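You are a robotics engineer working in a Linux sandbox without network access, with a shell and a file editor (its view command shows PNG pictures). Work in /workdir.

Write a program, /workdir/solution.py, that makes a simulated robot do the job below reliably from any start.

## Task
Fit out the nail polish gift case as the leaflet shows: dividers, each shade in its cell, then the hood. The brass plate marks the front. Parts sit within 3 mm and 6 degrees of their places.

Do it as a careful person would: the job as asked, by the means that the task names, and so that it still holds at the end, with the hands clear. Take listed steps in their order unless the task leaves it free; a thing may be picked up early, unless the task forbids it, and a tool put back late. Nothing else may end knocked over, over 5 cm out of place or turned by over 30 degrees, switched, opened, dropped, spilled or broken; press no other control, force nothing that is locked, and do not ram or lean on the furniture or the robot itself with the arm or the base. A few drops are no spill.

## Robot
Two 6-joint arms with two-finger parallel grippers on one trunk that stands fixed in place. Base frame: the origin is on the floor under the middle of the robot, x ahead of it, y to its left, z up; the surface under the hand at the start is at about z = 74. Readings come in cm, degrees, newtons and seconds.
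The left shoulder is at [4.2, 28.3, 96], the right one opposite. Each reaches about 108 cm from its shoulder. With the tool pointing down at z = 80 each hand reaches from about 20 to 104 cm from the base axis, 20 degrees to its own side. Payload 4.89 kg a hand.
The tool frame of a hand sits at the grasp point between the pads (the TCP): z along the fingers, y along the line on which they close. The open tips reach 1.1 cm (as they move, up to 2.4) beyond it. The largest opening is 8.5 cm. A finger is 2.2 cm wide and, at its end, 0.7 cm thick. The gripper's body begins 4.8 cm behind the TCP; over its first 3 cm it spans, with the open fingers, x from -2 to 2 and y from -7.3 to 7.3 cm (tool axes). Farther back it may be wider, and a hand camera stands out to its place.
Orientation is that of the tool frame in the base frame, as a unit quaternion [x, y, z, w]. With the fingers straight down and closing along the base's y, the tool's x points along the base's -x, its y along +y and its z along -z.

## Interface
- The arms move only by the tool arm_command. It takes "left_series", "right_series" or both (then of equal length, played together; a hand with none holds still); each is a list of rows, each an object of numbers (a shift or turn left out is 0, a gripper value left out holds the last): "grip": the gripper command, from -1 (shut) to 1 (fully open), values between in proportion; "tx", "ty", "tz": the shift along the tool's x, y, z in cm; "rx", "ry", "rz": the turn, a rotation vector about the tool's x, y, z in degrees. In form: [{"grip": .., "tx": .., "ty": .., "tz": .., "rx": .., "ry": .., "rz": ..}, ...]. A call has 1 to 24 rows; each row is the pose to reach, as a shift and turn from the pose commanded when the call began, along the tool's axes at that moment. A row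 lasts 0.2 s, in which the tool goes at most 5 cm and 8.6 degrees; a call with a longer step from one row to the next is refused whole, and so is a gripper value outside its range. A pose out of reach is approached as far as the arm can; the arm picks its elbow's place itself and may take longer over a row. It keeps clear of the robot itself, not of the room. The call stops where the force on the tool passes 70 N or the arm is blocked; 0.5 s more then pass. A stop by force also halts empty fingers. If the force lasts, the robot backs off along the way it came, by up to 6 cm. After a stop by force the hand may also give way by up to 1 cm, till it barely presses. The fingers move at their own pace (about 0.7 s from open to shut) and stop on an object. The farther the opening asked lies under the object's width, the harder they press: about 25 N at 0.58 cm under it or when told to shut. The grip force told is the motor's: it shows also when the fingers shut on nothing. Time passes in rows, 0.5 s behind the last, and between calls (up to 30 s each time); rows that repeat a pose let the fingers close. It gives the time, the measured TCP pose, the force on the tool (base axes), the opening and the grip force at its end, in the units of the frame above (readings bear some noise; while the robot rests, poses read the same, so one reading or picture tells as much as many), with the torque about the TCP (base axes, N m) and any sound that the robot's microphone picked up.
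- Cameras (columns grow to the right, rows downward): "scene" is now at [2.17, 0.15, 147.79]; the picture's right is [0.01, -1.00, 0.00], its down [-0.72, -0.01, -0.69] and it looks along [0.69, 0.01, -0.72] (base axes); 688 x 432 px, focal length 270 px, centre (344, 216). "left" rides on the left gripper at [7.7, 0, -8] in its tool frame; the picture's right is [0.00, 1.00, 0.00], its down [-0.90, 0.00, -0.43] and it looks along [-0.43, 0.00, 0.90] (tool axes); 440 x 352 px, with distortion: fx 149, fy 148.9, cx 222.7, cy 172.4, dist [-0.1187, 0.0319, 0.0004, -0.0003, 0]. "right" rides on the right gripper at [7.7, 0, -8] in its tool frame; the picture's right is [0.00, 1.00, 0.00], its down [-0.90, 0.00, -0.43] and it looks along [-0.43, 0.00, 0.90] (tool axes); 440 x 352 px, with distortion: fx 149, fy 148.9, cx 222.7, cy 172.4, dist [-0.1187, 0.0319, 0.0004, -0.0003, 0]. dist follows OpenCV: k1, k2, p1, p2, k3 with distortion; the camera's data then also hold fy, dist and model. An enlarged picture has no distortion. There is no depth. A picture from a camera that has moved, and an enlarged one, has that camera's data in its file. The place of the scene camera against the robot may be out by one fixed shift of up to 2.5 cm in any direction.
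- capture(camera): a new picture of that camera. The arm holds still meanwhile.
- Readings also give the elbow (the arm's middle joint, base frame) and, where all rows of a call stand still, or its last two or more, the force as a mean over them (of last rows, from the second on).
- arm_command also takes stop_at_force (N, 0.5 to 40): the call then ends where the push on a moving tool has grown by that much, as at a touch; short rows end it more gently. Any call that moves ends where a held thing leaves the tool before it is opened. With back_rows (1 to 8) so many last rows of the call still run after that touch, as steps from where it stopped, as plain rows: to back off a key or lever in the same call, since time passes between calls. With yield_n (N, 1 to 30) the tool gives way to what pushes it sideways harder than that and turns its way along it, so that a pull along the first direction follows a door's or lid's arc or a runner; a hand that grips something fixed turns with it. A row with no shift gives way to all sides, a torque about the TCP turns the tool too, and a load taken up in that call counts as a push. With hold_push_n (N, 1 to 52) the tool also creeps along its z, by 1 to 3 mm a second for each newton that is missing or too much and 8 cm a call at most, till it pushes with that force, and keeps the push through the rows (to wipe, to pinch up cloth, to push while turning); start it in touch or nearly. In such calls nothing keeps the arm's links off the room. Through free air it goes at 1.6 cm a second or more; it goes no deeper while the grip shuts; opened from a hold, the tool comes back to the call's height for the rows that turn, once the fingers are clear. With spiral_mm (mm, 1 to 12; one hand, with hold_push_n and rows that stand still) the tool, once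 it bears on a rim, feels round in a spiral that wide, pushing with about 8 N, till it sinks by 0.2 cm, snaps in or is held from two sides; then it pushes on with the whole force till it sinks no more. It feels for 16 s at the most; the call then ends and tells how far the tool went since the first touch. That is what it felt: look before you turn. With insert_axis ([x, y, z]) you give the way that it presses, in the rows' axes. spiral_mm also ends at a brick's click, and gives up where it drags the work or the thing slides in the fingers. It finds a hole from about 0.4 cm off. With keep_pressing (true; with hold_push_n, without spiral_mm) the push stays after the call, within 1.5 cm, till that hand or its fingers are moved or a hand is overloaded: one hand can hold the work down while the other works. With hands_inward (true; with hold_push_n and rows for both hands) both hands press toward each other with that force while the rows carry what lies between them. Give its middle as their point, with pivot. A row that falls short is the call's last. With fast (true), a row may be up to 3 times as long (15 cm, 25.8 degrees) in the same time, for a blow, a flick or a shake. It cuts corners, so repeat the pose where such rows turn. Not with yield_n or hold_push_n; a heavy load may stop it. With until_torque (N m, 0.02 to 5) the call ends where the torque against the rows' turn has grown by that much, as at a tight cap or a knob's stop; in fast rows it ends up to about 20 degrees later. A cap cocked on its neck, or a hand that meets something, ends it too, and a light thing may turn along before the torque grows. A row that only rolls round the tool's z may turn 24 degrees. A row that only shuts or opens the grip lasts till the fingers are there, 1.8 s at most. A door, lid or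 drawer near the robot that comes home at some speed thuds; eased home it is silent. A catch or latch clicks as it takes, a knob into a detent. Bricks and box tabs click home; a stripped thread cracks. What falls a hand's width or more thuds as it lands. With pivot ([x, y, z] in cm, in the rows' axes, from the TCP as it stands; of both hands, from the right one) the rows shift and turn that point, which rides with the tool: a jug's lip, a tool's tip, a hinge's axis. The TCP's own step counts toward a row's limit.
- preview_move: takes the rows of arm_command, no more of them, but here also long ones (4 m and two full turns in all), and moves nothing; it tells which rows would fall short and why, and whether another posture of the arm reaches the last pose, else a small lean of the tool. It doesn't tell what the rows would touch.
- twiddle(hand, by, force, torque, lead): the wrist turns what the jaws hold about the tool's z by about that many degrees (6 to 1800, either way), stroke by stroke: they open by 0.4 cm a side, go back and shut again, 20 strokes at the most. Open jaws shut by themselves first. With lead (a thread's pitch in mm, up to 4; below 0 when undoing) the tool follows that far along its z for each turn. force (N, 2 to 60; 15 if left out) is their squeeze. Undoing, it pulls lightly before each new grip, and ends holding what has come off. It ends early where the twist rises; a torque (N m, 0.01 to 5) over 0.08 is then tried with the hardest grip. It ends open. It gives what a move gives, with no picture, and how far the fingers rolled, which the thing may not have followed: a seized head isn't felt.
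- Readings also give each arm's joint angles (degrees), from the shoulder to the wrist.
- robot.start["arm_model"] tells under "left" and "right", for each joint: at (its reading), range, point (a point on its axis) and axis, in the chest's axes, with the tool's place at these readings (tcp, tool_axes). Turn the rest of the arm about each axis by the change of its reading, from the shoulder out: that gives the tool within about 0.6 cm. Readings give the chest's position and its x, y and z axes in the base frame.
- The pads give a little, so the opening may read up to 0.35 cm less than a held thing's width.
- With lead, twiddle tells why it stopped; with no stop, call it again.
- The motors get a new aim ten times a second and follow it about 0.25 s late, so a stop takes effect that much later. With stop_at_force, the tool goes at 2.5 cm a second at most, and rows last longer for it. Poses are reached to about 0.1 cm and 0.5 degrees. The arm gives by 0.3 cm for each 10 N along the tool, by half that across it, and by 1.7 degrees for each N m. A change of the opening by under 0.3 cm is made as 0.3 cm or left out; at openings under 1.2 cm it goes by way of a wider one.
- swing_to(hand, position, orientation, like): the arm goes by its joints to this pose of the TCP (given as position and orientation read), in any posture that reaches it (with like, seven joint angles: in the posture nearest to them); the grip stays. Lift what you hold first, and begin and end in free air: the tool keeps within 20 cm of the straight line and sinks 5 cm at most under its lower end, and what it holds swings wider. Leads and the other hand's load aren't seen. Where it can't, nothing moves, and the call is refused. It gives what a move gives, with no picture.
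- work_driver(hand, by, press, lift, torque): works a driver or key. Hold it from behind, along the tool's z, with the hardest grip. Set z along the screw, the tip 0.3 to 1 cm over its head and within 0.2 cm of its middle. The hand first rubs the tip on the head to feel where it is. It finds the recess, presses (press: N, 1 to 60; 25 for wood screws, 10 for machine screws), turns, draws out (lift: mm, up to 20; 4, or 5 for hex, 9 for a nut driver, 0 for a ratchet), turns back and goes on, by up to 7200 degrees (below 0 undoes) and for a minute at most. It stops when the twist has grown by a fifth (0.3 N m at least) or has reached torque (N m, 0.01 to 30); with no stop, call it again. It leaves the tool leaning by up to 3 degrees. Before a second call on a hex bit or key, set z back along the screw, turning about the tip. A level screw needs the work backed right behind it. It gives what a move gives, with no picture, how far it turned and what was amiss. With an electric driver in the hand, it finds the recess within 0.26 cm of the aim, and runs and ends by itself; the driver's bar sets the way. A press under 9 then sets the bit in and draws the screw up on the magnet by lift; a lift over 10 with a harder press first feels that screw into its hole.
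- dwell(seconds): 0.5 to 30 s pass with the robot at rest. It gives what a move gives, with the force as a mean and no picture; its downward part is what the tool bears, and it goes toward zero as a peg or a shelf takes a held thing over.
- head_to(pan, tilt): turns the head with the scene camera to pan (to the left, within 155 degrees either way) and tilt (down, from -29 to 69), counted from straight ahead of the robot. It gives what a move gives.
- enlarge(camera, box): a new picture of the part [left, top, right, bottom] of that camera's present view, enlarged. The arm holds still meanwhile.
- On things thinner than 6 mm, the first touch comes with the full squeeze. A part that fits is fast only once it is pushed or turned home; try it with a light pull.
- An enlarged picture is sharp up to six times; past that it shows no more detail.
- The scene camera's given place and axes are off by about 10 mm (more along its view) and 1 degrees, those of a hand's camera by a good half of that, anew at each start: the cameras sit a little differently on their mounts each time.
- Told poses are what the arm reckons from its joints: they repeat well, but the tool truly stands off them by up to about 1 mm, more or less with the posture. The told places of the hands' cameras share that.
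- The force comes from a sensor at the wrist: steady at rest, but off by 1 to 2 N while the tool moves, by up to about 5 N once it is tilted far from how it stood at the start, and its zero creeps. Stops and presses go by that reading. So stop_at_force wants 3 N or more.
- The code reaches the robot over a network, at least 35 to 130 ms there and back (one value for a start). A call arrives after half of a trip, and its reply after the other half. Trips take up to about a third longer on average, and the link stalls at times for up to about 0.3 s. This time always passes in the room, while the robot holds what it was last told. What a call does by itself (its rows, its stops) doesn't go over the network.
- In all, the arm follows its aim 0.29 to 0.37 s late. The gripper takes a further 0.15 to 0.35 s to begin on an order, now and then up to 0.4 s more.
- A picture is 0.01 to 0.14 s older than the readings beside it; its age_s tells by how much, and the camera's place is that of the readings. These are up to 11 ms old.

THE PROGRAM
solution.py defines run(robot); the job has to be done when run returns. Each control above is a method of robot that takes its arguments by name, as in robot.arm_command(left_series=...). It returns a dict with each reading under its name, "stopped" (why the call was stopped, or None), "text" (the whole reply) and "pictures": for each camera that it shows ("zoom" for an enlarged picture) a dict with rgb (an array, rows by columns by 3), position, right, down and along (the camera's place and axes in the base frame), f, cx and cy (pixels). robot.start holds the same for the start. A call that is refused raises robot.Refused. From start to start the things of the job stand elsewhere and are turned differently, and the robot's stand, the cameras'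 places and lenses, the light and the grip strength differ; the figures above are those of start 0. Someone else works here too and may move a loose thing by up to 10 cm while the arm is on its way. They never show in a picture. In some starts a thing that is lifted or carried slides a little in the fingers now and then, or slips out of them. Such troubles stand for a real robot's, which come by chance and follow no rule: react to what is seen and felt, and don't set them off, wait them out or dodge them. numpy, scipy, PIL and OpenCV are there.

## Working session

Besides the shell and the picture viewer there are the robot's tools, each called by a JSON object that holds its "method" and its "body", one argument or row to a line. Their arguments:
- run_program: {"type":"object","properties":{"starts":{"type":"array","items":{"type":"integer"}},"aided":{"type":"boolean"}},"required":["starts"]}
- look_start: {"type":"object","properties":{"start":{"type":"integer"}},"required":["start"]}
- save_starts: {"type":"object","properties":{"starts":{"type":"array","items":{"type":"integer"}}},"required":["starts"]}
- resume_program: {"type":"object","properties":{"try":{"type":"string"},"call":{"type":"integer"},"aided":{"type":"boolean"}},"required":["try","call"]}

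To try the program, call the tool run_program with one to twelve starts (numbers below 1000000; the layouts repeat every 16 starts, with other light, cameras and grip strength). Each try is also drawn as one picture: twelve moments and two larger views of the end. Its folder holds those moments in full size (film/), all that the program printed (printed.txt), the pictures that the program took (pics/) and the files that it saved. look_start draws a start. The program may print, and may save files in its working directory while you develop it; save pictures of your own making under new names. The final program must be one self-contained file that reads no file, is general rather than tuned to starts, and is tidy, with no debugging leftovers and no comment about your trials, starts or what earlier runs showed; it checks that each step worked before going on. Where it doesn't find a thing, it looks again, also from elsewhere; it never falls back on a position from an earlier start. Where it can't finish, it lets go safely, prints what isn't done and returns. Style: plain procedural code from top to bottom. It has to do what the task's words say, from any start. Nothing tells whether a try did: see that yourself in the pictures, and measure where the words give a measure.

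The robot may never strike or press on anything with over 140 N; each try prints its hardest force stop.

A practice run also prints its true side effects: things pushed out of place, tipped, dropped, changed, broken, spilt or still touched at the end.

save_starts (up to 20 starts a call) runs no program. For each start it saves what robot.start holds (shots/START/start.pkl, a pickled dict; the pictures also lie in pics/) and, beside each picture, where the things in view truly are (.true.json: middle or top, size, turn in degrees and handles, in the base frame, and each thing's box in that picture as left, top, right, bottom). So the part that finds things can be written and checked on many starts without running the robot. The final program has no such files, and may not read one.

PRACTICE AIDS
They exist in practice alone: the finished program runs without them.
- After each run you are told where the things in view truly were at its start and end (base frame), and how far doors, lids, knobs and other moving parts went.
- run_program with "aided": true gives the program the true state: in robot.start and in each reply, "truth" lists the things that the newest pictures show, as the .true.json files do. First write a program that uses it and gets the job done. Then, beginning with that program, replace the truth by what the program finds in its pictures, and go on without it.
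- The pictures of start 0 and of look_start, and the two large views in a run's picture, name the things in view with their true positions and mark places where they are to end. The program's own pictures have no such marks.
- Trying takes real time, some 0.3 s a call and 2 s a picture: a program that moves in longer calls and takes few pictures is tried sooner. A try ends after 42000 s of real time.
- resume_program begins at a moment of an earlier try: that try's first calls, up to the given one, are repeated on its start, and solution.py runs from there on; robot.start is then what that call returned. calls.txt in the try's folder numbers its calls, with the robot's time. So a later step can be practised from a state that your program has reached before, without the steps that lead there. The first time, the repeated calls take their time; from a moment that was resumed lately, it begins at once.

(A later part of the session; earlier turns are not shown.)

View /workdir/dev/a.png

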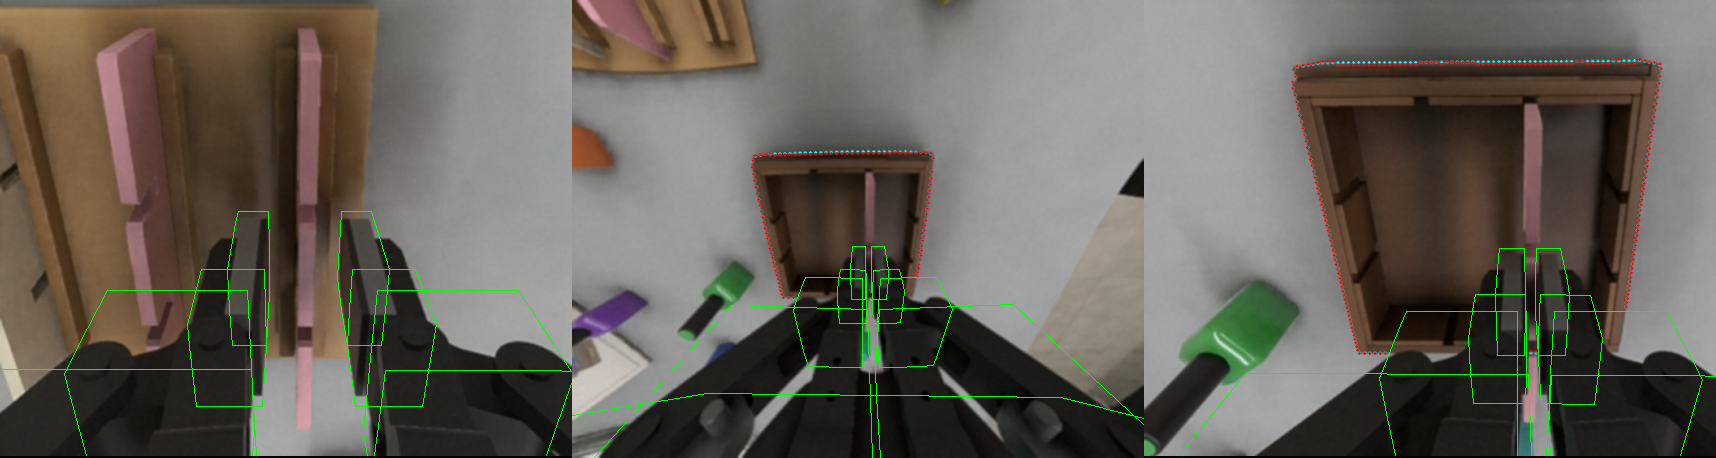

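```bash
cd /workdir && ls -la . dev dev/src && cat dev/src/a_base.py
```

```text
.:
total 32
drwxr-xr-x  7 agent agent 4096 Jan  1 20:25 .
drwxr-xr-x 22 root  root  4096 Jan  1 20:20 ..
drwxr-xr-x  3 agent agent 4096 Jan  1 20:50 dev
drwxr-xr-x  2 agent agent 4096 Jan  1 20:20 pics
drwxr-xr-x 11 agent agent 4096 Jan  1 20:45 runs
drwxr-xr-x 18 agent agent 4096 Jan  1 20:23 shots
-rw-r--r--  1 agent agent 3522 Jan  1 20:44 solution.py
drwxr-xr-x  3 agent agent 4096 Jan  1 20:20 start0

dev:
total 20324
drwxr-xr-x 3 agent agent    4096 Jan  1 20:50 .
drwxr-xr-x 7 agent agent    4096 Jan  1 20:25 ..
-rw-r--r-- 1 agent agent  852773 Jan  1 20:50 a.png
-rw-r--r-- 1 agent agent  250911 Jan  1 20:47 b.png
-rw-r--r-- 1 agent agent 1253915 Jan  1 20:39 bottle.png
-rw-r--r-- 1 agent agent 1971150 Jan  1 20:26 c.png
-rw-r--r-- 1 agent agent 1571143 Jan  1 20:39 case.png
-rw-r--r-- 1 agent agent 1503675 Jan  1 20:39 casez.png
-rw-r--r-- 1 agent agent  833645 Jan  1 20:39 fingers.png
-rw-r--r-- 1 agent agent 1525781 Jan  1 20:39 hood.png
-rw-r--r-- 1 agent agent    2646 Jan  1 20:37 lib0.py
-rw-r--r-- 1 agent agent 2376268 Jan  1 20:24 m0.png
-rw-r--r-- 1 agent agent 2312918 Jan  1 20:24 m1.png
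-rw-r--r-- 1 agent agent 2201279 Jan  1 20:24 m2.png
-rw-r--r-- 1 agent agent 2387452 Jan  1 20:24 m3.png
-rw-r--r-- 1 agent agent     786 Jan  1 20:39 m_case.py
-rw-r--r-- 1 agent agent    3873 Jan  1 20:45 m_col.py
-rw-r--r-- 1 agent agent    1679 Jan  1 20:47 m_hood.py
-rw-r--r-- 1 agent agent    3318 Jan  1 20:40 m_rest.py
-rw-r--r-- 1 agent agent    4181 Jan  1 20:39 meas.py
-rw-r--r-- 1 agent agent     617 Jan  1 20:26 mont.py
-rw-r--r-- 1 agent agent 1657213 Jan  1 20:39 rack.png
drwxr-xr-x 2 agent agent    4096 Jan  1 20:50 src
-rw-r--r-- 1 agent agent   20023 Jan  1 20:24 starts.txt
-rw-r--r-- 1 agent agent    1998 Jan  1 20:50 t1.py
-rw-r--r-- 1 agent agent    1054 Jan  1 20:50 t_base.py
-rw-r--r-- 1 agent agent     240 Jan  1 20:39 x_case.npy

dev/src:
total 44
drwxr-xr-x 2 agent agent  4096 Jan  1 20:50 .
drwxr-xr-x 3 agent agent  4096 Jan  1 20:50 ..
-rw-r--r-- 1 agent agent 11682 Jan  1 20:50 a_base.py
-rw-r--r-- 1 agent agent 14488 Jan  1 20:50 b_vision.py
-rw-r--r-- 1 agent agent  5622 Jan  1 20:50 c_motion.py
"""Fit out the nail polish gift case: the dividers, each shade in its cell, then the hood.

Lengths are in cm and angles in degrees. A pose is a 4 x 4 matrix; a thing's own frame lies in the
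middle of its foot, with z up. The case's front, where the brass plate sits, faces along its -y.
"""
from types import SimpleNamespace

import cv2
import numpy as np
from scipy.spatial.transform import Rotation

HANDS = ("right", "left")
UP = np.array([0.0, 0.0, 1.0])
job = SimpleNamespace()


class Setback(Exception):
    """A step did not work out; it may be tried again."""


# ------------------------------------------------------------------ geometry

def unit(v):
    return v / np.linalg.norm(v, axis=-1, keepdims=True)


def wrap(angle, period=360.0):
    return (angle + period / 2) % period - period / 2


def turn(rotvec):
    return cv2.Rodrigues(np.radians(np.asarray(rotvec, float)))[0]


def rotvec(R):
    return Rotation.from_matrix(R).as_rotvec(degrees=True)


def pose(p=(0, 0, 0), R=np.eye(3)):
    T = np.eye(4)
    T[:3, :3], T[:3, 3] = R, p
    return T


def upright(x, y, z, yaw=0.0):
    return pose((x, y, z), turn(yaw * UP))


def inverse(T):
    return pose(-T[:3, :3].T @ T[:3, 3], T[:3, :3].T)


def apply(T, points):
    return np.asarray(points) @ T[:3, :3].T + T[:3, 3]


def raised(T, dz):
    return pose((0, 0, dz)) @ T


def backed(T, distance):
    return T @ pose((0, 0, -distance))


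def yaw_of(T):
    return np.degrees(np.arctan2(-T[0, 1], T[1, 1]))


def angle_between(A, B):
    return np.degrees(np.arccos(np.clip((np.sum(A[:3, :3] * B[:3, :3]) - 1) / 2, -1, 1)))


def pointing_down(yaw, tilt=0.0):
    """A tool orientation with level closing line; a positive tilt lifts the camera's side."""
    return turn(yaw * UP) @ np.diag([-1.0, 1.0, -1.0]) @ turn([0, tilt, 0])


def grid(xs, ys, zs):
    return np.stack(np.meshgrid(xs, ys, zs, indexing="ij"), -1).reshape(-1, 3).astype(float)


def square(half, z):
    return np.array([[half, half, z], [-half, half, z], [-half, -half, z], [half, -half, z]])


def circle(radius, z, count=24):
    a = np.arange(count) * 2 * np.pi / count
    return np.c_[radius * np.cos(a), radius * np.sin(a), np.full(count, z)]


def rounded_square(half, radius, z):
    rim = circle(radius, z, 8)
    return np.vstack([rim + corner for corner in square(half - radius, 0)])


def solid(x0, x1, y0, y1, z0, z1, rounding=0.0):
    return [(x0 + x1) / 2, (y0 + y1) / 2, (z0 + z1) / 2,
            abs(x1 - x0) / 2, abs(y1 - y0) / 2, abs(z1 - z0) / 2, rounding]


def gap(points, T, solids):
    """Distance of each point from the nearest of a thing's solids; below zero inside one."""
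    d = np.abs(apply(inverse(T), points)[..., None, :] - solids[:, :3]) - solids[:, 3:6]
    dx, dy, dz = d[..., 0] + solids[:, 6], d[..., 1] + solids[:, 6], d[..., 2]
    flat = np.hypot(np.maximum(dx, 0), np.maximum(dy, 0)) + np.minimum(np.maximum(dx, dy), 0) - solids[:, 6]
    return (np.hypot(np.maximum(flat, 0), np.maximum(dz, 0)) + np.minimum(np.maximum(flat, dz), 0)).min(-1)


# ------------------------------------------------------------------ the parts

CASE_FLOOR, CASE_LEDGE, CASE_RIM = 0.6, 2.2, 3.2
GROOVE, CELL = 1.82, 3.65
RACK_FLOOR, RACK_PITCH = 0.6, 4.0
LEAFLET_LEAN = pose(R=turn([0, 30, 0]))
SHADES = ("red", "orange", "yellow", "pink", "white", "green", "purple", "blue", "teal")

# Hue and its tolerance, then the ranges of saturation and of brightness (the table's is 1).
PAINTS = {
    "red": (357, 11, 0.46, 2, 0.3, 9), "orange": (21, 9, 0.6, 2, 0.66, 9), "yellow": (49, 10, 0.42, 2, 0.6, 9),
    "pink": (338, 13, 0.2, 0.6, 0.7, 9), "white": (0, 999, -1, 0.14, 1.06, 9), "green": (122, 22, 0.28, 2, 0.3, 9),
    "purple": (273, 18, 0.3, 2, 0.3, 9), "blue": (228, 16, 0.35, 2, 0.3, 9), "teal": (180, 18, 0.35, 2, 0.3, 9),
    "rose": (354, 14, 0.16, 0.55, 0.5, 9), "cream": (38, 14, 0.1, 0.36, 0.66, 9), "wood": (22, 14, 0.22, 0.8, 0.1, 0.95),
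    "brass": (45, 13, 0.34, 2, 0.3, 9), "black": (0, 999, -1, 0.45, -1, 0.42), "grey": (0, 999, -1, 0.14, 0.55, 1.3),
    "paper": (0, 999, -1, 0.17, 1.15, 9),
}

# Convex pieces that make up each outline, with their paint; None is the thing's own paint.
PIECES = {
    "case": [(np.vstack([square(6.46, 0), square(6.46, 2.2)]), None),
             (np.vstack([square(6.08, 1), square(6.08, 3.16)]), None)],
    "divider": [(np.vstack([grid([-5.5, 5.5], [-0.2, 0.2], [0.15, 2.85]),
                            grid([-5.43, 5.43], [-0.195, 0.195], [0.01, 2.99])]), None)],
    "bottle": [(np.vstack([rounded_square(1.35, 0.48, 0), rounded_square(1.5, 0.48, 0.18),
                           rounded_square(1.5, 0.48, 3.29), rounded_square(1.24, 0.48, 3.74)]), None),
               (np.vstack([circle(0.777, 3.8), circle(0.74, 7.46)]), "black")],
    "hood": [(np.vstack([square(6.44, 0), square(6.44, 6.8)]), "glass"),
             (np.vstack([circle(1.2, 6.83), circle(1.2, 6.93)]), None),
             (np.vstack([circle(1.09, 7.1), circle(1.09, 8.7)]), None)],
    "leaflet": [(apply(LEAFLET_LEAN, grid([0], [-21.15, 21.15], [0.2, 30.4])), None)],
}
PIECES["knob"] = PIECES["hood"][1:]

SOLIDS = {kind: np.array(solids) for kind, solids in {
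    "case": [solid(-6.46, 6.46, -6.46, 6.46, 0, CASE_FLOOR),
             solid(-6.46, 6.46, 5.28, 6.2, 0, CASE_RIM), solid(-6.46, 6.46, -5.28, -6.2, 0, CASE_RIM),
             solid(5.28, 6.2, -6.46, 6.46, 0, CASE_RIM), solid(-5.28, -6.2, -6.46, 6.46, 0, CASE_RIM)],
    "divider": [solid(-5.5, 5.5, -0.2, 0.2, 0, 3)],
    "bottle": [solid(-1.5, 1.5, -1.5, 1.5, 0, 3.7, 0.48), solid(-0.78, 0.78, -0.78, 0.78, 3.7, 7.5, 0.78)],
    "hood": [solid(-6.44, 6.44, -6.44, 6.44, 0, 6.8), solid(-1.1, 1.1, -1.1, 1.1, 6.8, 8.8, 1.1)],
    "rack": [solid(-6, 6, -8.6, 8.6, 0, 1.3)],
    "leaflet": [solid(-1, 25, -22.5, 22.5, -2, 31.5)],
}.items()}

# Points at which a thing shows a paint (weight above zero) or does not (below zero).
PROBES = {
    "case": [(np.vstack([grid([-5.8, 5.8], np.linspace(-5.8, 5.8, 7), [1.2, 3.2]),
                         grid(np.linspace(-5.8, 5.8, 7), [-5.8, 5.8], [1.2, 3.2])]), None, 1.0),
             (np.vstack([grid([-7.8, 7.8], np.linspace(-6, 6, 4), [0, 3.2]),
                         grid(np.linspace(-6, 6, 4), [-7.8, 7.8], [0, 3.2])]), None, -0.8)],
    "divider": [(grid([-5, -3.8, -2.6, -1, 0, 1, 2.6, 3.8, 5], [0], [1.3, 2.1, 2.9]), None, 1.0),
                (grid([-6.3, 6.3], [0], [1.3, 2.9]), None, -0.6),
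                (grid([-4, 0, 4], [-0.6, 0.6], [3.1]), None, -0.5)],
    "bottle": [(np.vstack([grid([-1.15, 1.15], [0.3], [0.8, 1.9, 3]),
                           grid([-0.6, 0, 0.6], [1.1], [0.8, 1.9, 3])]), None, 1.0),
               (grid([-0.4, 0, 0.4], [0.6], [4.6, 5.6, 6.6]), "black", 0.8),
               (grid([-2.6, 2.6], [0], [0.8, 1.9, 3]), None, -0.6)],
    "hood": [(np.vstack([circle(0.75, 8.7, 6), circle(0.75, 7.4, 6)]), None, 1.0),
             (circle(2.6, 7.6, 12), "grey", 0.9)],
    "leaflet": [(apply(LEAFLET_LEAN, np.vstack([grid([0], [-20.2, 20.2], np.linspace(1, 29, 8)),
                                                grid([0], np.linspace(-19, 19, 10), [1, 29.7])])), None, 1.0),
                (apply(LEAFLET_LEAN, np.vstack([grid([0], [-22.5, 22.5], np.linspace(1, 29, 8)),
                                                grid([0], np.linspace(-19, 19, 10), [-1.2, 31.8])])), None, -0.9)],
}


def add_thing(name, kind, paint):
    job.things[name] = SimpleNamespace(name=name, kind=kind, paint=paint, T=None, seat=None, hand=None, grip=None)


def pose_of(thing):
    """Where a thing is: in a hand, in its seat in the case, or on its own; None if unknown."""
    if thing.hand:
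        return tool(thing.hand) @ inverse(thing.grip)
    if thing.seat is not None:
        return job.case.T @ thing.seat
    return thing.T


def obstacles(skip=()):
    """The pose and solids of every known thing that no hand holds."""
    found = []
    for thing in job.things.values():
        if thing not in skip and not thing.hand and pose_of(thing) is not None:
            T = pose_of(thing)
            found.append((T @ LEAFLET_LEAN if thing.kind == "leaflet" else T, SOLIDS[thing.kind]))
    return found


def held_by(hand):
    return next((thing for thing in job.things.values() if thing.hand == hand), None)


# ------------------------------------------------------------------ the robot's body

OPEN_WIDTH = 8.5
LONGEST_SPAN = 80.9
ROLL_LIMIT = 166.0
CAMERA_PLACE = pose((7.6, 0, -8), turn([0, -25.6, 0]) @ turn([0, 0, 90]))


def tool(hand):
    reading = job.reading
    return pose(reading[hand + "_position"], Rotation.from_quat(reading[hand + "_orientation"]).as_matrix())


def opening(hand):
    return job.reading[hand + "_width"]


def fingertip(width):
    """How far the fingertips reach beyond the TCP at this opening."""
    return 2.4 - 5.7 + np.sqrt(5.7 ** 2 - (width / 2 - 0.6) ** 2)


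def hand_solids(width):
    """The hand as boxes in the tool frame; the first four are the ends of the fingers."""
    tip, y = fingertip(width), width / 2
    rows = [(1.1, y, y + 0.8, tip - 2.4, tip), (1.1, y, y + 1.35, tip - 4.0, tip - 2.4),
            (1.9, y + 0.2, y + 2.7, tip - 5.8, tip - 4.0), (2.0, y, 5.2 + y / 2, -8.0, tip - 5.8)]
    boxes = [solid(-x, x, side * y0, side * y1, z0, z1) for x, y0, y1, z0, z1 in rows for side in (1, -1)]
    return np.array(boxes + [solid(-3.2, 3.2, -6.8, 6.8, -11, -6.6), solid(-4.2, 4.2, -4.2, 4.2, -19, -11),
                             solid(3, 10.8, -2.4, 2.4, -12.5, -7.0)])


def hand_skin(width):
    """Points on the hand's surface, and the room that each should keep from other things."""
    width = round(width, 1)
    if width not in job.skins:
        points, room = [], []
        for i, box in enumerate(hand_solids(width)):
            spacing = 0.6 if i < 4 else 1.4
            inner = grid(*[np.linspace(-1, 1, int(2 * half / spacing) + 2) for half in box[3:6]])
            inner = inner[np.abs(inner).max(1) > 0.999]
            points.append(box[:3] + inner * box[3:6])
            room.append(np.full(len(inner), 0.15 if i < 4 else 0.6))
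        job.skins[width] = np.vstack(points), np.concatenate(room)
    return job.skins[width]


def arm_shape(hand, T):
    """The distance from shoulder to wrist, the arm's heading, the wrist's roll and the wrist's joints."""
    side = 1 if hand == "right" else -1
    x, z = T[:3, 0], T[:3, 2]
    centre = T[:3, 3] - 24.2 * z
    reach = centre - job.shoulder[hand]
    heading = np.arctan2(reach[1], reach[0]) - side * np.arcsin(min(1.0, 13.4 / np.hypot(*reach[:2])))
    across = np.array([-np.sin(heading), np.cos(heading), 0.0])
    out = unit(np.cross(z, across))
    joints = np.array([centre, centre - 10 * out, centre - 10 * out - side * 13.4 * across])
    roll = np.arctan2(np.cross(out, x) @ z, -out @ x)
    return np.linalg.norm(joints[2] - job.shoulder[hand]), np.degrees(heading), np.degrees(roll), joints


def reachable(hand, T):
    span, _, roll, _ = arm_shape(hand, T)
    return 30 < span < LONGEST_SPAN and abs(roll) < ROLL_LIMIT


def clearance(hand, T, width, others):
    """The room to spare between hand and wrist at this pose, and the table and the other things."""
    skin, room = hand_skin(width)
    points = np.vstack([apply(T, skin), arm_shape(hand, T)[3]])
    room = np.r_[room, 8.0, 8.0, 8.0]
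    least = (points[:, 2] - job.table - room).min()
    for place, solids in others:
        size = np.linalg.norm(np.abs(solids[:, :3]) + solids[:, 3:6], axis=1).max()
        near = np.linalg.norm(points - place[:3, 3], axis=1) - room < size + 2
        if near.any():
            least = min(least, (gap(points[near], place, solids) - room[near]).min())
    return least
```

```bash
cd /workdir && cat dev/src/b_vision.py
```

```text
# ------------------------------------------------------------------ pictures

def eye(view):
    return view.told @ job.mount[view.camera]


def project(view, points, camera_pose=None):
    """Pixel places and depths of points."""
    q = apply(inverse(eye(view) if camera_pose is None else camera_pose), points)
    depth = np.maximum(q[..., 2], 0.1)
    x, y = q[..., 0] / depth, q[..., 1] / depth
    k1, k2, p1, p2, k3 = view.dist
    r2 = x * x + y * y
    bend = 1 + r2 * (k1 + r2 * (k2 + r2 * k3))
    flat = np.stack([x * bend + 2 * p1 * x * y + p2 * (r2 + 2 * x * x),
                     y * bend + 2 * p2 * x * y + p1 * (r2 + 2 * y * y)], -1)
    return flat * view.focal + view.centre, depth


def on_plane(view, pixels, z):
    """The points at height z that these pixels show."""
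    flat = (np.asarray(pixels, float) - view.centre) / view.focal
    flat = cv2.undistortPoints(flat.reshape(-1, 1, 2), np.eye(3), view.dist).reshape(-1, 2)
    camera = eye(view)
    rays = np.c_[flat, np.ones(len(flat))] @ camera[:3, :3].T
    return camera[:3, 3] + rays * ((z - camera[2, 3]) / np.minimum(rays[:, 2:], -1e-3))


def in_picture(view, pixels, margin=0):
    return np.all((pixels > margin) & (pixels < view.size - 1 - margin), axis=-1)


def sample(image, pixels):
    flat = np.clip(pixels, -9, 9999).reshape(-1, 2).astype(np.float32)
    padded = np.vstack([flat, np.zeros((-len(flat) % 1024, 2), np.float32)]).reshape(-1, 1024, 2)
    values = cv2.remap(image, padded, None, cv2.INTER_LINEAR)
    return values.reshape(-1, *image.shape[2:])[:len(flat)].reshape(pixels.shape[:-1] + image.shape[2:])


def lens(picture, camera):
    axes = Rotation.from_matrix(np.c_[picture["right"], picture["down"], picture["along"]]).as_matrix()
    return SimpleNamespace(
        camera=camera, told=pose(picture["position"], axes), size=np.array(picture["rgb"].shape[1::-1]),
        focal=np.array([picture["f"], picture.get("fy", picture["f"])], float),
        centre=np.array([picture["cx"], picture["cy"]]) - 0.5, dist=np.array(picture.get("dist", np.zeros(5)), float))


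def make_view(picture, camera):
    """A picture with its camera's data, its colours scaled so that the table is a grey of brightness 1."""
    view = lens(picture, camera)
    rgb = cv2.GaussianBlur(picture["rgb"].astype(np.float32), (0, 0), 0.7)
    pixels = grid(np.arange(4, view.size[0] - 2, 8), np.arange(4, view.size[1] - 2, 8), [0])[:, :2]
    spots, colours = on_plane(view, pixels, job.table), sample(rgb, pixels)
    plain = (np.ptp(colours, axis=1) < 0.24 * colours.max(1)) & (colours.max(1) > 75)
    tabletop = plain & (spots[:, 0] > 40) & (spots[:, 0] < 100) & (np.abs(spots[:, 1]) < 60)
    chosen = tabletop if tabletop.sum() > 40 else plain
    view.rgb = rgb / (np.median(colours[chosen], axis=0) if chosen.any() else 150)
    view.hsv = cv2.cvtColor(view.rgb, cv2.COLOR_RGB2HSV)
    view.maps = {}
    view.tool = tool(camera) if camera in HANDS else None
    view.width = opening(camera) if camera in HANDS else None
    return view


def wide_view(camera):
    return make_view(job.robot.capture(camera=camera)["pictures"][camera], camera)


def close_view(camera, points, margin):
    """An enlarged picture of these points with a margin round them."""
    present = SimpleNamespace(**vars(job.lens[camera]))
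    if camera in HANDS:
        present.told = tool(camera) @ CAMERA_PLACE
    pixels, depth = project(present, points)
    middle = (pixels.min(0) + pixels.max(0)) / 2
    half = np.maximum(np.ptp(pixels, axis=0) / 2 + margin * present.focal / depth.mean(), present.size / 12)
    low = np.clip(middle - half, 0, present.size * 5 / 6)
    high = np.clip(middle + half, present.size / 6, present.size)
    reply = job.robot.enlarge(camera=camera, box=[int(round(v)) for v in (*low, *high)])
    return make_view(reply["pictures"]["zoom"], camera)


def corners(thing, T=None):
    return apply(pose_of(thing) if T is None else T, np.vstack([piece for piece, _ in PIECES[thing.kind]]))


def likeness(view, paint):
    """For each pixel, from 0 to 1, how well it matches a paint."""
    if paint not in view.maps:
        hue, spread, s0, s1, v0, v1 = PAINTS[paint]
        h, s, v = np.moveaxis(view.hsv, -1, 0)
        margins = [(spread - np.abs(wrap(h - hue))) / 6, (s - s0) / 0.1, (s1 - s) / 0.1, (v - v0) / 0.14, (v1 - v) / 0.14]
        view.maps[paint] = np.prod([np.clip(0.5 + m, 0, 1) for m in margins], axis=0).astype(np.float32)
    return view.maps[paint]


def hidden(view, points, thing=None):
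    """Which points the hand or another thing hides from this camera."""
    camera = eye(view)[:3, 3]
    rays = points[:, None] + unit(camera - points)[:, None] * np.arange(0.35, 11, 0.4)[:, None]
    blockers = obstacles(skip=(thing, job.hood, job.leaflet))
    covered = np.zeros(len(points), bool)
    if view.tool is not None:
        load = held_by(view.camera)
        if load and load is not thing and load is not job.hood:
            blockers.append((view.tool @ inverse(load.grip), SOLIDS[load.kind]))
        near = camera + unit(points - camera)[:, None] * np.arange(4, 15, 0.5)[:, None]
        ahead = np.arange(4, 15, 0.5) < np.linalg.norm(points - camera, axis=1)[:, None]
        covered |= ((gap(near, view.tool, hand_solids(view.width)[:-1]) < 0.08) & ahead).any(1)
    low, high = rays.min((0, 1)) - 12, rays.max((0, 1)) + 12
    for place, solids in blockers:
        if np.all((place[:3, 3] > low) & (place[:3, 3] < high)):
            covered |= (gap(rays, place, solids) < 0.1).any(1)
    return covered


# ------------------------------------------------------------------ finding things

def foot_height(thing):
    return job.table + (RACK_FLOOR if thing.kind == "divider" else 0.0)


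def scan(view, thing, spots, yaws=(None,)):
    """Score a thing standing at each spot; gives the best score and yaw for each. Yaw None faces the camera."""
    scores = []
    for yaw in yaws:
        toward = eye(view)[:3, 3] - spots
        a = np.arctan2(-toward[:, :1], toward[:, 1:2]) if yaw is None else np.full((1, 1), np.radians(yaw))
        score = np.ones(len(spots))
        for points, paint, weight in PROBES[thing.kind]:
            x, y, z = points.T
            offsets = np.stack([np.cos(a) * x - np.sin(a) * y, np.sin(a) * x + np.cos(a) * y, 0 * a + z], -1)
            match = sample(likeness(view, paint or thing.paint), project(view, spots[:, None] + offsets)[0]).mean(1)
            score *= 1 - abs(weight) * (1 - match if weight > 0 else match)
        scores.append(score)
    return np.max(scores, axis=0), np.array([yaw or 0.0 for yaw in yaws])[np.argmax(scores, axis=0)]


def spots_around(centre, radius, step, z):
    steps = np.arange(-radius, radius + step / 2, step)
    return grid(centre[0] + steps, centre[1] + steps, [z])


def best_spot(view, thing, spots, yaws=(None,)):
    """The best score and pose of a thing among the spots that are in the picture."""
    spots = spots[in_picture(view, project(view, spots + 2 * UP)[0])]
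    if thing is not job.leaflet and job.leaflet.T is not None:
        spots = spots[gap(spots, job.leaflet.T @ LEAFLET_LEAN, SOLIDS["leaflet"]) > -1]
    if not len(spots):
        return 0.0, None
    scores, best_yaws = scan(view, thing, spots, yaws)
    i = scores.argmax()
    top = (scores > 0.95 * scores[i]) & (np.linalg.norm(spots - spots[i], axis=1) < 1.6)
    return scores[i], upright(*spots[top].mean(0), best_yaws[i])


def outline(view, thing, T):
    """Points along the thing's visible edges: their places in its frame, outward normals and paints."""
    pieces = PIECES[thing.kind]
    shapes = [project(view, apply(T, vertices))[0] for vertices, _ in pieces]
    hulls = [cv2.convexHull(shape.astype(np.float32), returnPoints=False)[:, 0] for shape in shapes]
    edges = [(k, vertices[i], vertices[j], paint or thing.paint)
             for k, (vertices, paint) in enumerate(pieces) for i, j in zip(hulls[k], np.roll(hulls[k], -1))]
    if thing.kind == "hood":
        camera = apply(inverse(T), eye(view)[:3, 3])
        for quarter in range(4):
            wall = apply(upright(0, 0, 0, 90 * quarter), [[6.16, -6, 6.3], [6.16, 6, 6.3], [6.16, 6, 0], [6.16, -6, 0]])
            if camera[:2] @ unit(wall.mean(0)[:2]) < 4.5:
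                edges += [(-1, wall[0], wall[1], "glass"), (-1, wall[2], wall[3], "glass")]
    ends = np.array([edge[1:3] for edge in edges])
    flat = project(view, apply(T, ends))[0]
    along = flat[:, 1] - flat[:, 0]
    length = np.minimum(np.linalg.norm(along, axis=1), 1500) + 1e-6
    marks = np.arange(2.0, length.sum(), 4.0)
    which = np.searchsorted(np.cumsum(length), marks)
    share = 1 - (np.cumsum(length)[which] - marks) / length[which]
    points = ends[which, 0] + share[:, None] * (ends[which, 1] - ends[which, 0])
    normals = unit(along[which] @ [[0, -1], [1, 0]])
    pixels = project(view, apply(T, points))[0]
    piece, paints = np.array([edge[0] for edge in edges])[which], np.array([edge[3] for edge in edges])[which]
    inward = np.where((piece < 0)[:, None], points * [1, 1, 0] + 3 * UP,
                      np.array([vertices.mean(0) for vertices, _ in pieces])[piece])
    normals *= np.sign(np.sum(normals * (pixels - project(view, apply(T, inward))[0]), axis=1))[:, None]
    keep = in_picture(view, pixels, 5)
    for k, (_, paint) in enumerate(pieces):
        if paint != "glass":
            hull = shapes[k][hulls[k]].astype(np.float32)
            keep &= [p == k or cv2.pointPolygonTest(hull, tuple(pixel), True) < -0.5 for p, pixel in zip(piece, pixels)]
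    if keep.any():
        keep[keep] = ~hidden(view, apply(T, points[keep]), thing)
    return points[keep], normals[keep], paints[keep]


def edge_marks(view, thing, T, window):
    """Look across the expected outline, up to `window` cm each way, for the edges in the picture."""
    points, normals, paints = outline(view, thing, T)
    if len(points) < 12:
        return None
    pixels, depth = project(view, apply(T, points))
    reach = np.ceil(max(window * view.focal[0] / depth.mean(), 2.0))
    steps = np.arange(-reach - 3, reach + 3.1, 0.5)
    lines = pixels[:, None] + steps[:, None] * normals[:, None]
    tangents = (normals @ [[0, 1], [-1, 0]])[:, None]
    rgb = np.mean([sample(view.rgb, lines + side * tangents) for side in (-2, 0, 2)], axis=0)
    change = rgb[:, 7:-5] - rgb[:, 5:-7]
    strength = np.linalg.norm(change, axis=2)
    score = np.zeros_like(strength)
    for paint in set(paints):
        rows = paints == paint
        if paint == "glass":
            step = rgb[rows, 10:-2].mean(2) - rgb[rows, 2:-10].mean(2)
            strength[rows] = np.maximum(change[rows].mean(2), 0)
            score[rows] = 3 * np.minimum(strength[rows], np.clip(step, 0, 0.06))
        else:
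            match = sample(likeness(view, paint), lines[rows])
            inside = np.maximum(match[:, :-12], match[:, 3:-9])
            score[rows] = strength[rows] * (0.1 + inside) * (1.1 - match[:, 12:])
    score *= 1 - 0.5 * (steps[6:-6] / reach) ** 2
    rows, last = np.arange(len(points)), score.shape[1] - 2
    k = np.clip(score.argmax(1), 1, last)
    for _ in range(3):
        k = np.clip(k + (strength[rows, k + 1] > strength[rows, k]) - (strength[rows, k - 1] > strength[rows, k]), 1, last)
    before, peak, after = strength[rows, k - 1], strength[rows, k], strength[rows, k + 1]
    shift = steps[6:-6][k] + 0.5 * np.clip(0.5 * (before - after) / np.minimum(before - 2 * peak + after, -1e-9), -1, 1)
    found = score.max(1) > 0.012
    return SimpleNamespace(view=view, points=points[found], normals=normals[found], expected=len(points),
                           pixels=(pixels + shift[:, None] * normals)[found], scale=depth[found] / view.focal[0])


def misfit(marks, T, mount=None):
    """How far, in cm, the thing's outline at pose T lies from each edge mark."""
    camera = None if mount is None else marks.view.told @ mount
    return np.sum((project(marks.view, apply(T, marks.points), camera)[0] - marks.pixels) * marks.normals, 1) * marks.scale


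def support(marks, T, mount=None):
    """The share of the outline that has an edge right on it."""
    return np.sum(np.abs(misfit(marks, T, mount)) < np.maximum(0.03, 0.7 * marks.scale)) / marks.expected


def solve(errors, x, spread, tolerance, trust):
    """Robust least squares; x is drawn toward zero as a guess with this spread."""
    for _ in range(4):
        r = errors(x)
        J = np.stack([(errors(x + 1e-3 * e) - r) / 1e-3 for e in np.eye(len(x))], 1)
        weight = trust / max(len(r), 1) / (1 + (r / tolerance) ** 2) ** 1.5
        x = x - np.linalg.solve(J.T @ (weight[:, None] * J) + np.diag(1 / spread ** 2), J.T @ (weight * r) + x / spread ** 2)
    return x


def nudged(T, frame, x):
    """T after a shift and a turn given in another frame."""
    return frame @ pose(x[:3], turn(x[3:6])) @ inverse(frame) @ T


STANDING = np.array([2, 2, 0.03, 0.05, 0.05, 20])


def refine(view, thing, T, window, spread=STANDING, frame=None, start=np.zeros(6)):
    """Fit the thing's outline to the picture, beginning near T; gives the outline's support and the pose."""
    frame = pose(T[:3, 3]) if frame is None else frame
    x = np.array(start, float)
    for width in np.r_[window * 0.55 ** np.arange(int(np.log(0.1 / window) / np.log(0.55)) + 1), 0.08]:
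        marks = edge_marks(view, thing, nudged(T, frame, x), width)
        if marks is None or len(marks.points) < 10:
            return 0.0, T
        x = solve(lambda x: misfit(marks, nudged(T, frame, x)), x, np.asarray(spread), max(0.35 * width, 0.02), 6e4)
    return support(marks, nudged(T, frame, x)), nudged(T, frame, x)


def refine_any_yaw(view, thing, T, window, spread=STANDING):
    """As refine, for a square thing whose yaw is not known."""
    if thing.kind == "hood":
        T = refine(view, SimpleNamespace(kind="knob", paint="brass"), T, window, spread * [1, 1, 1, 1, 1, 1e-3])[1]
        tries = [T @ upright(0, 0, 0, yaw) for yaw in np.arange(0, 90, 2.0)]
        marks = [edge_marks(view, thing, start, 0.12) for start in tries]
        shares = [np.mean(np.abs(misfit(m, start)) < 0.09) * len(m.points) if m and len(m.points) else 0
                  for m, start in zip(marks, tries)]
        return max((refine(view, thing, tries[i], 0.2, spread) for i in np.argsort(shares)[-3:]), key=lambda fit: fit[0])
    return max((refine(view, thing, T @ upright(0, 0, 0, yaw), window, spread) for yaw in (0, 30, 60)), key=lambda fit: fit[0])
```

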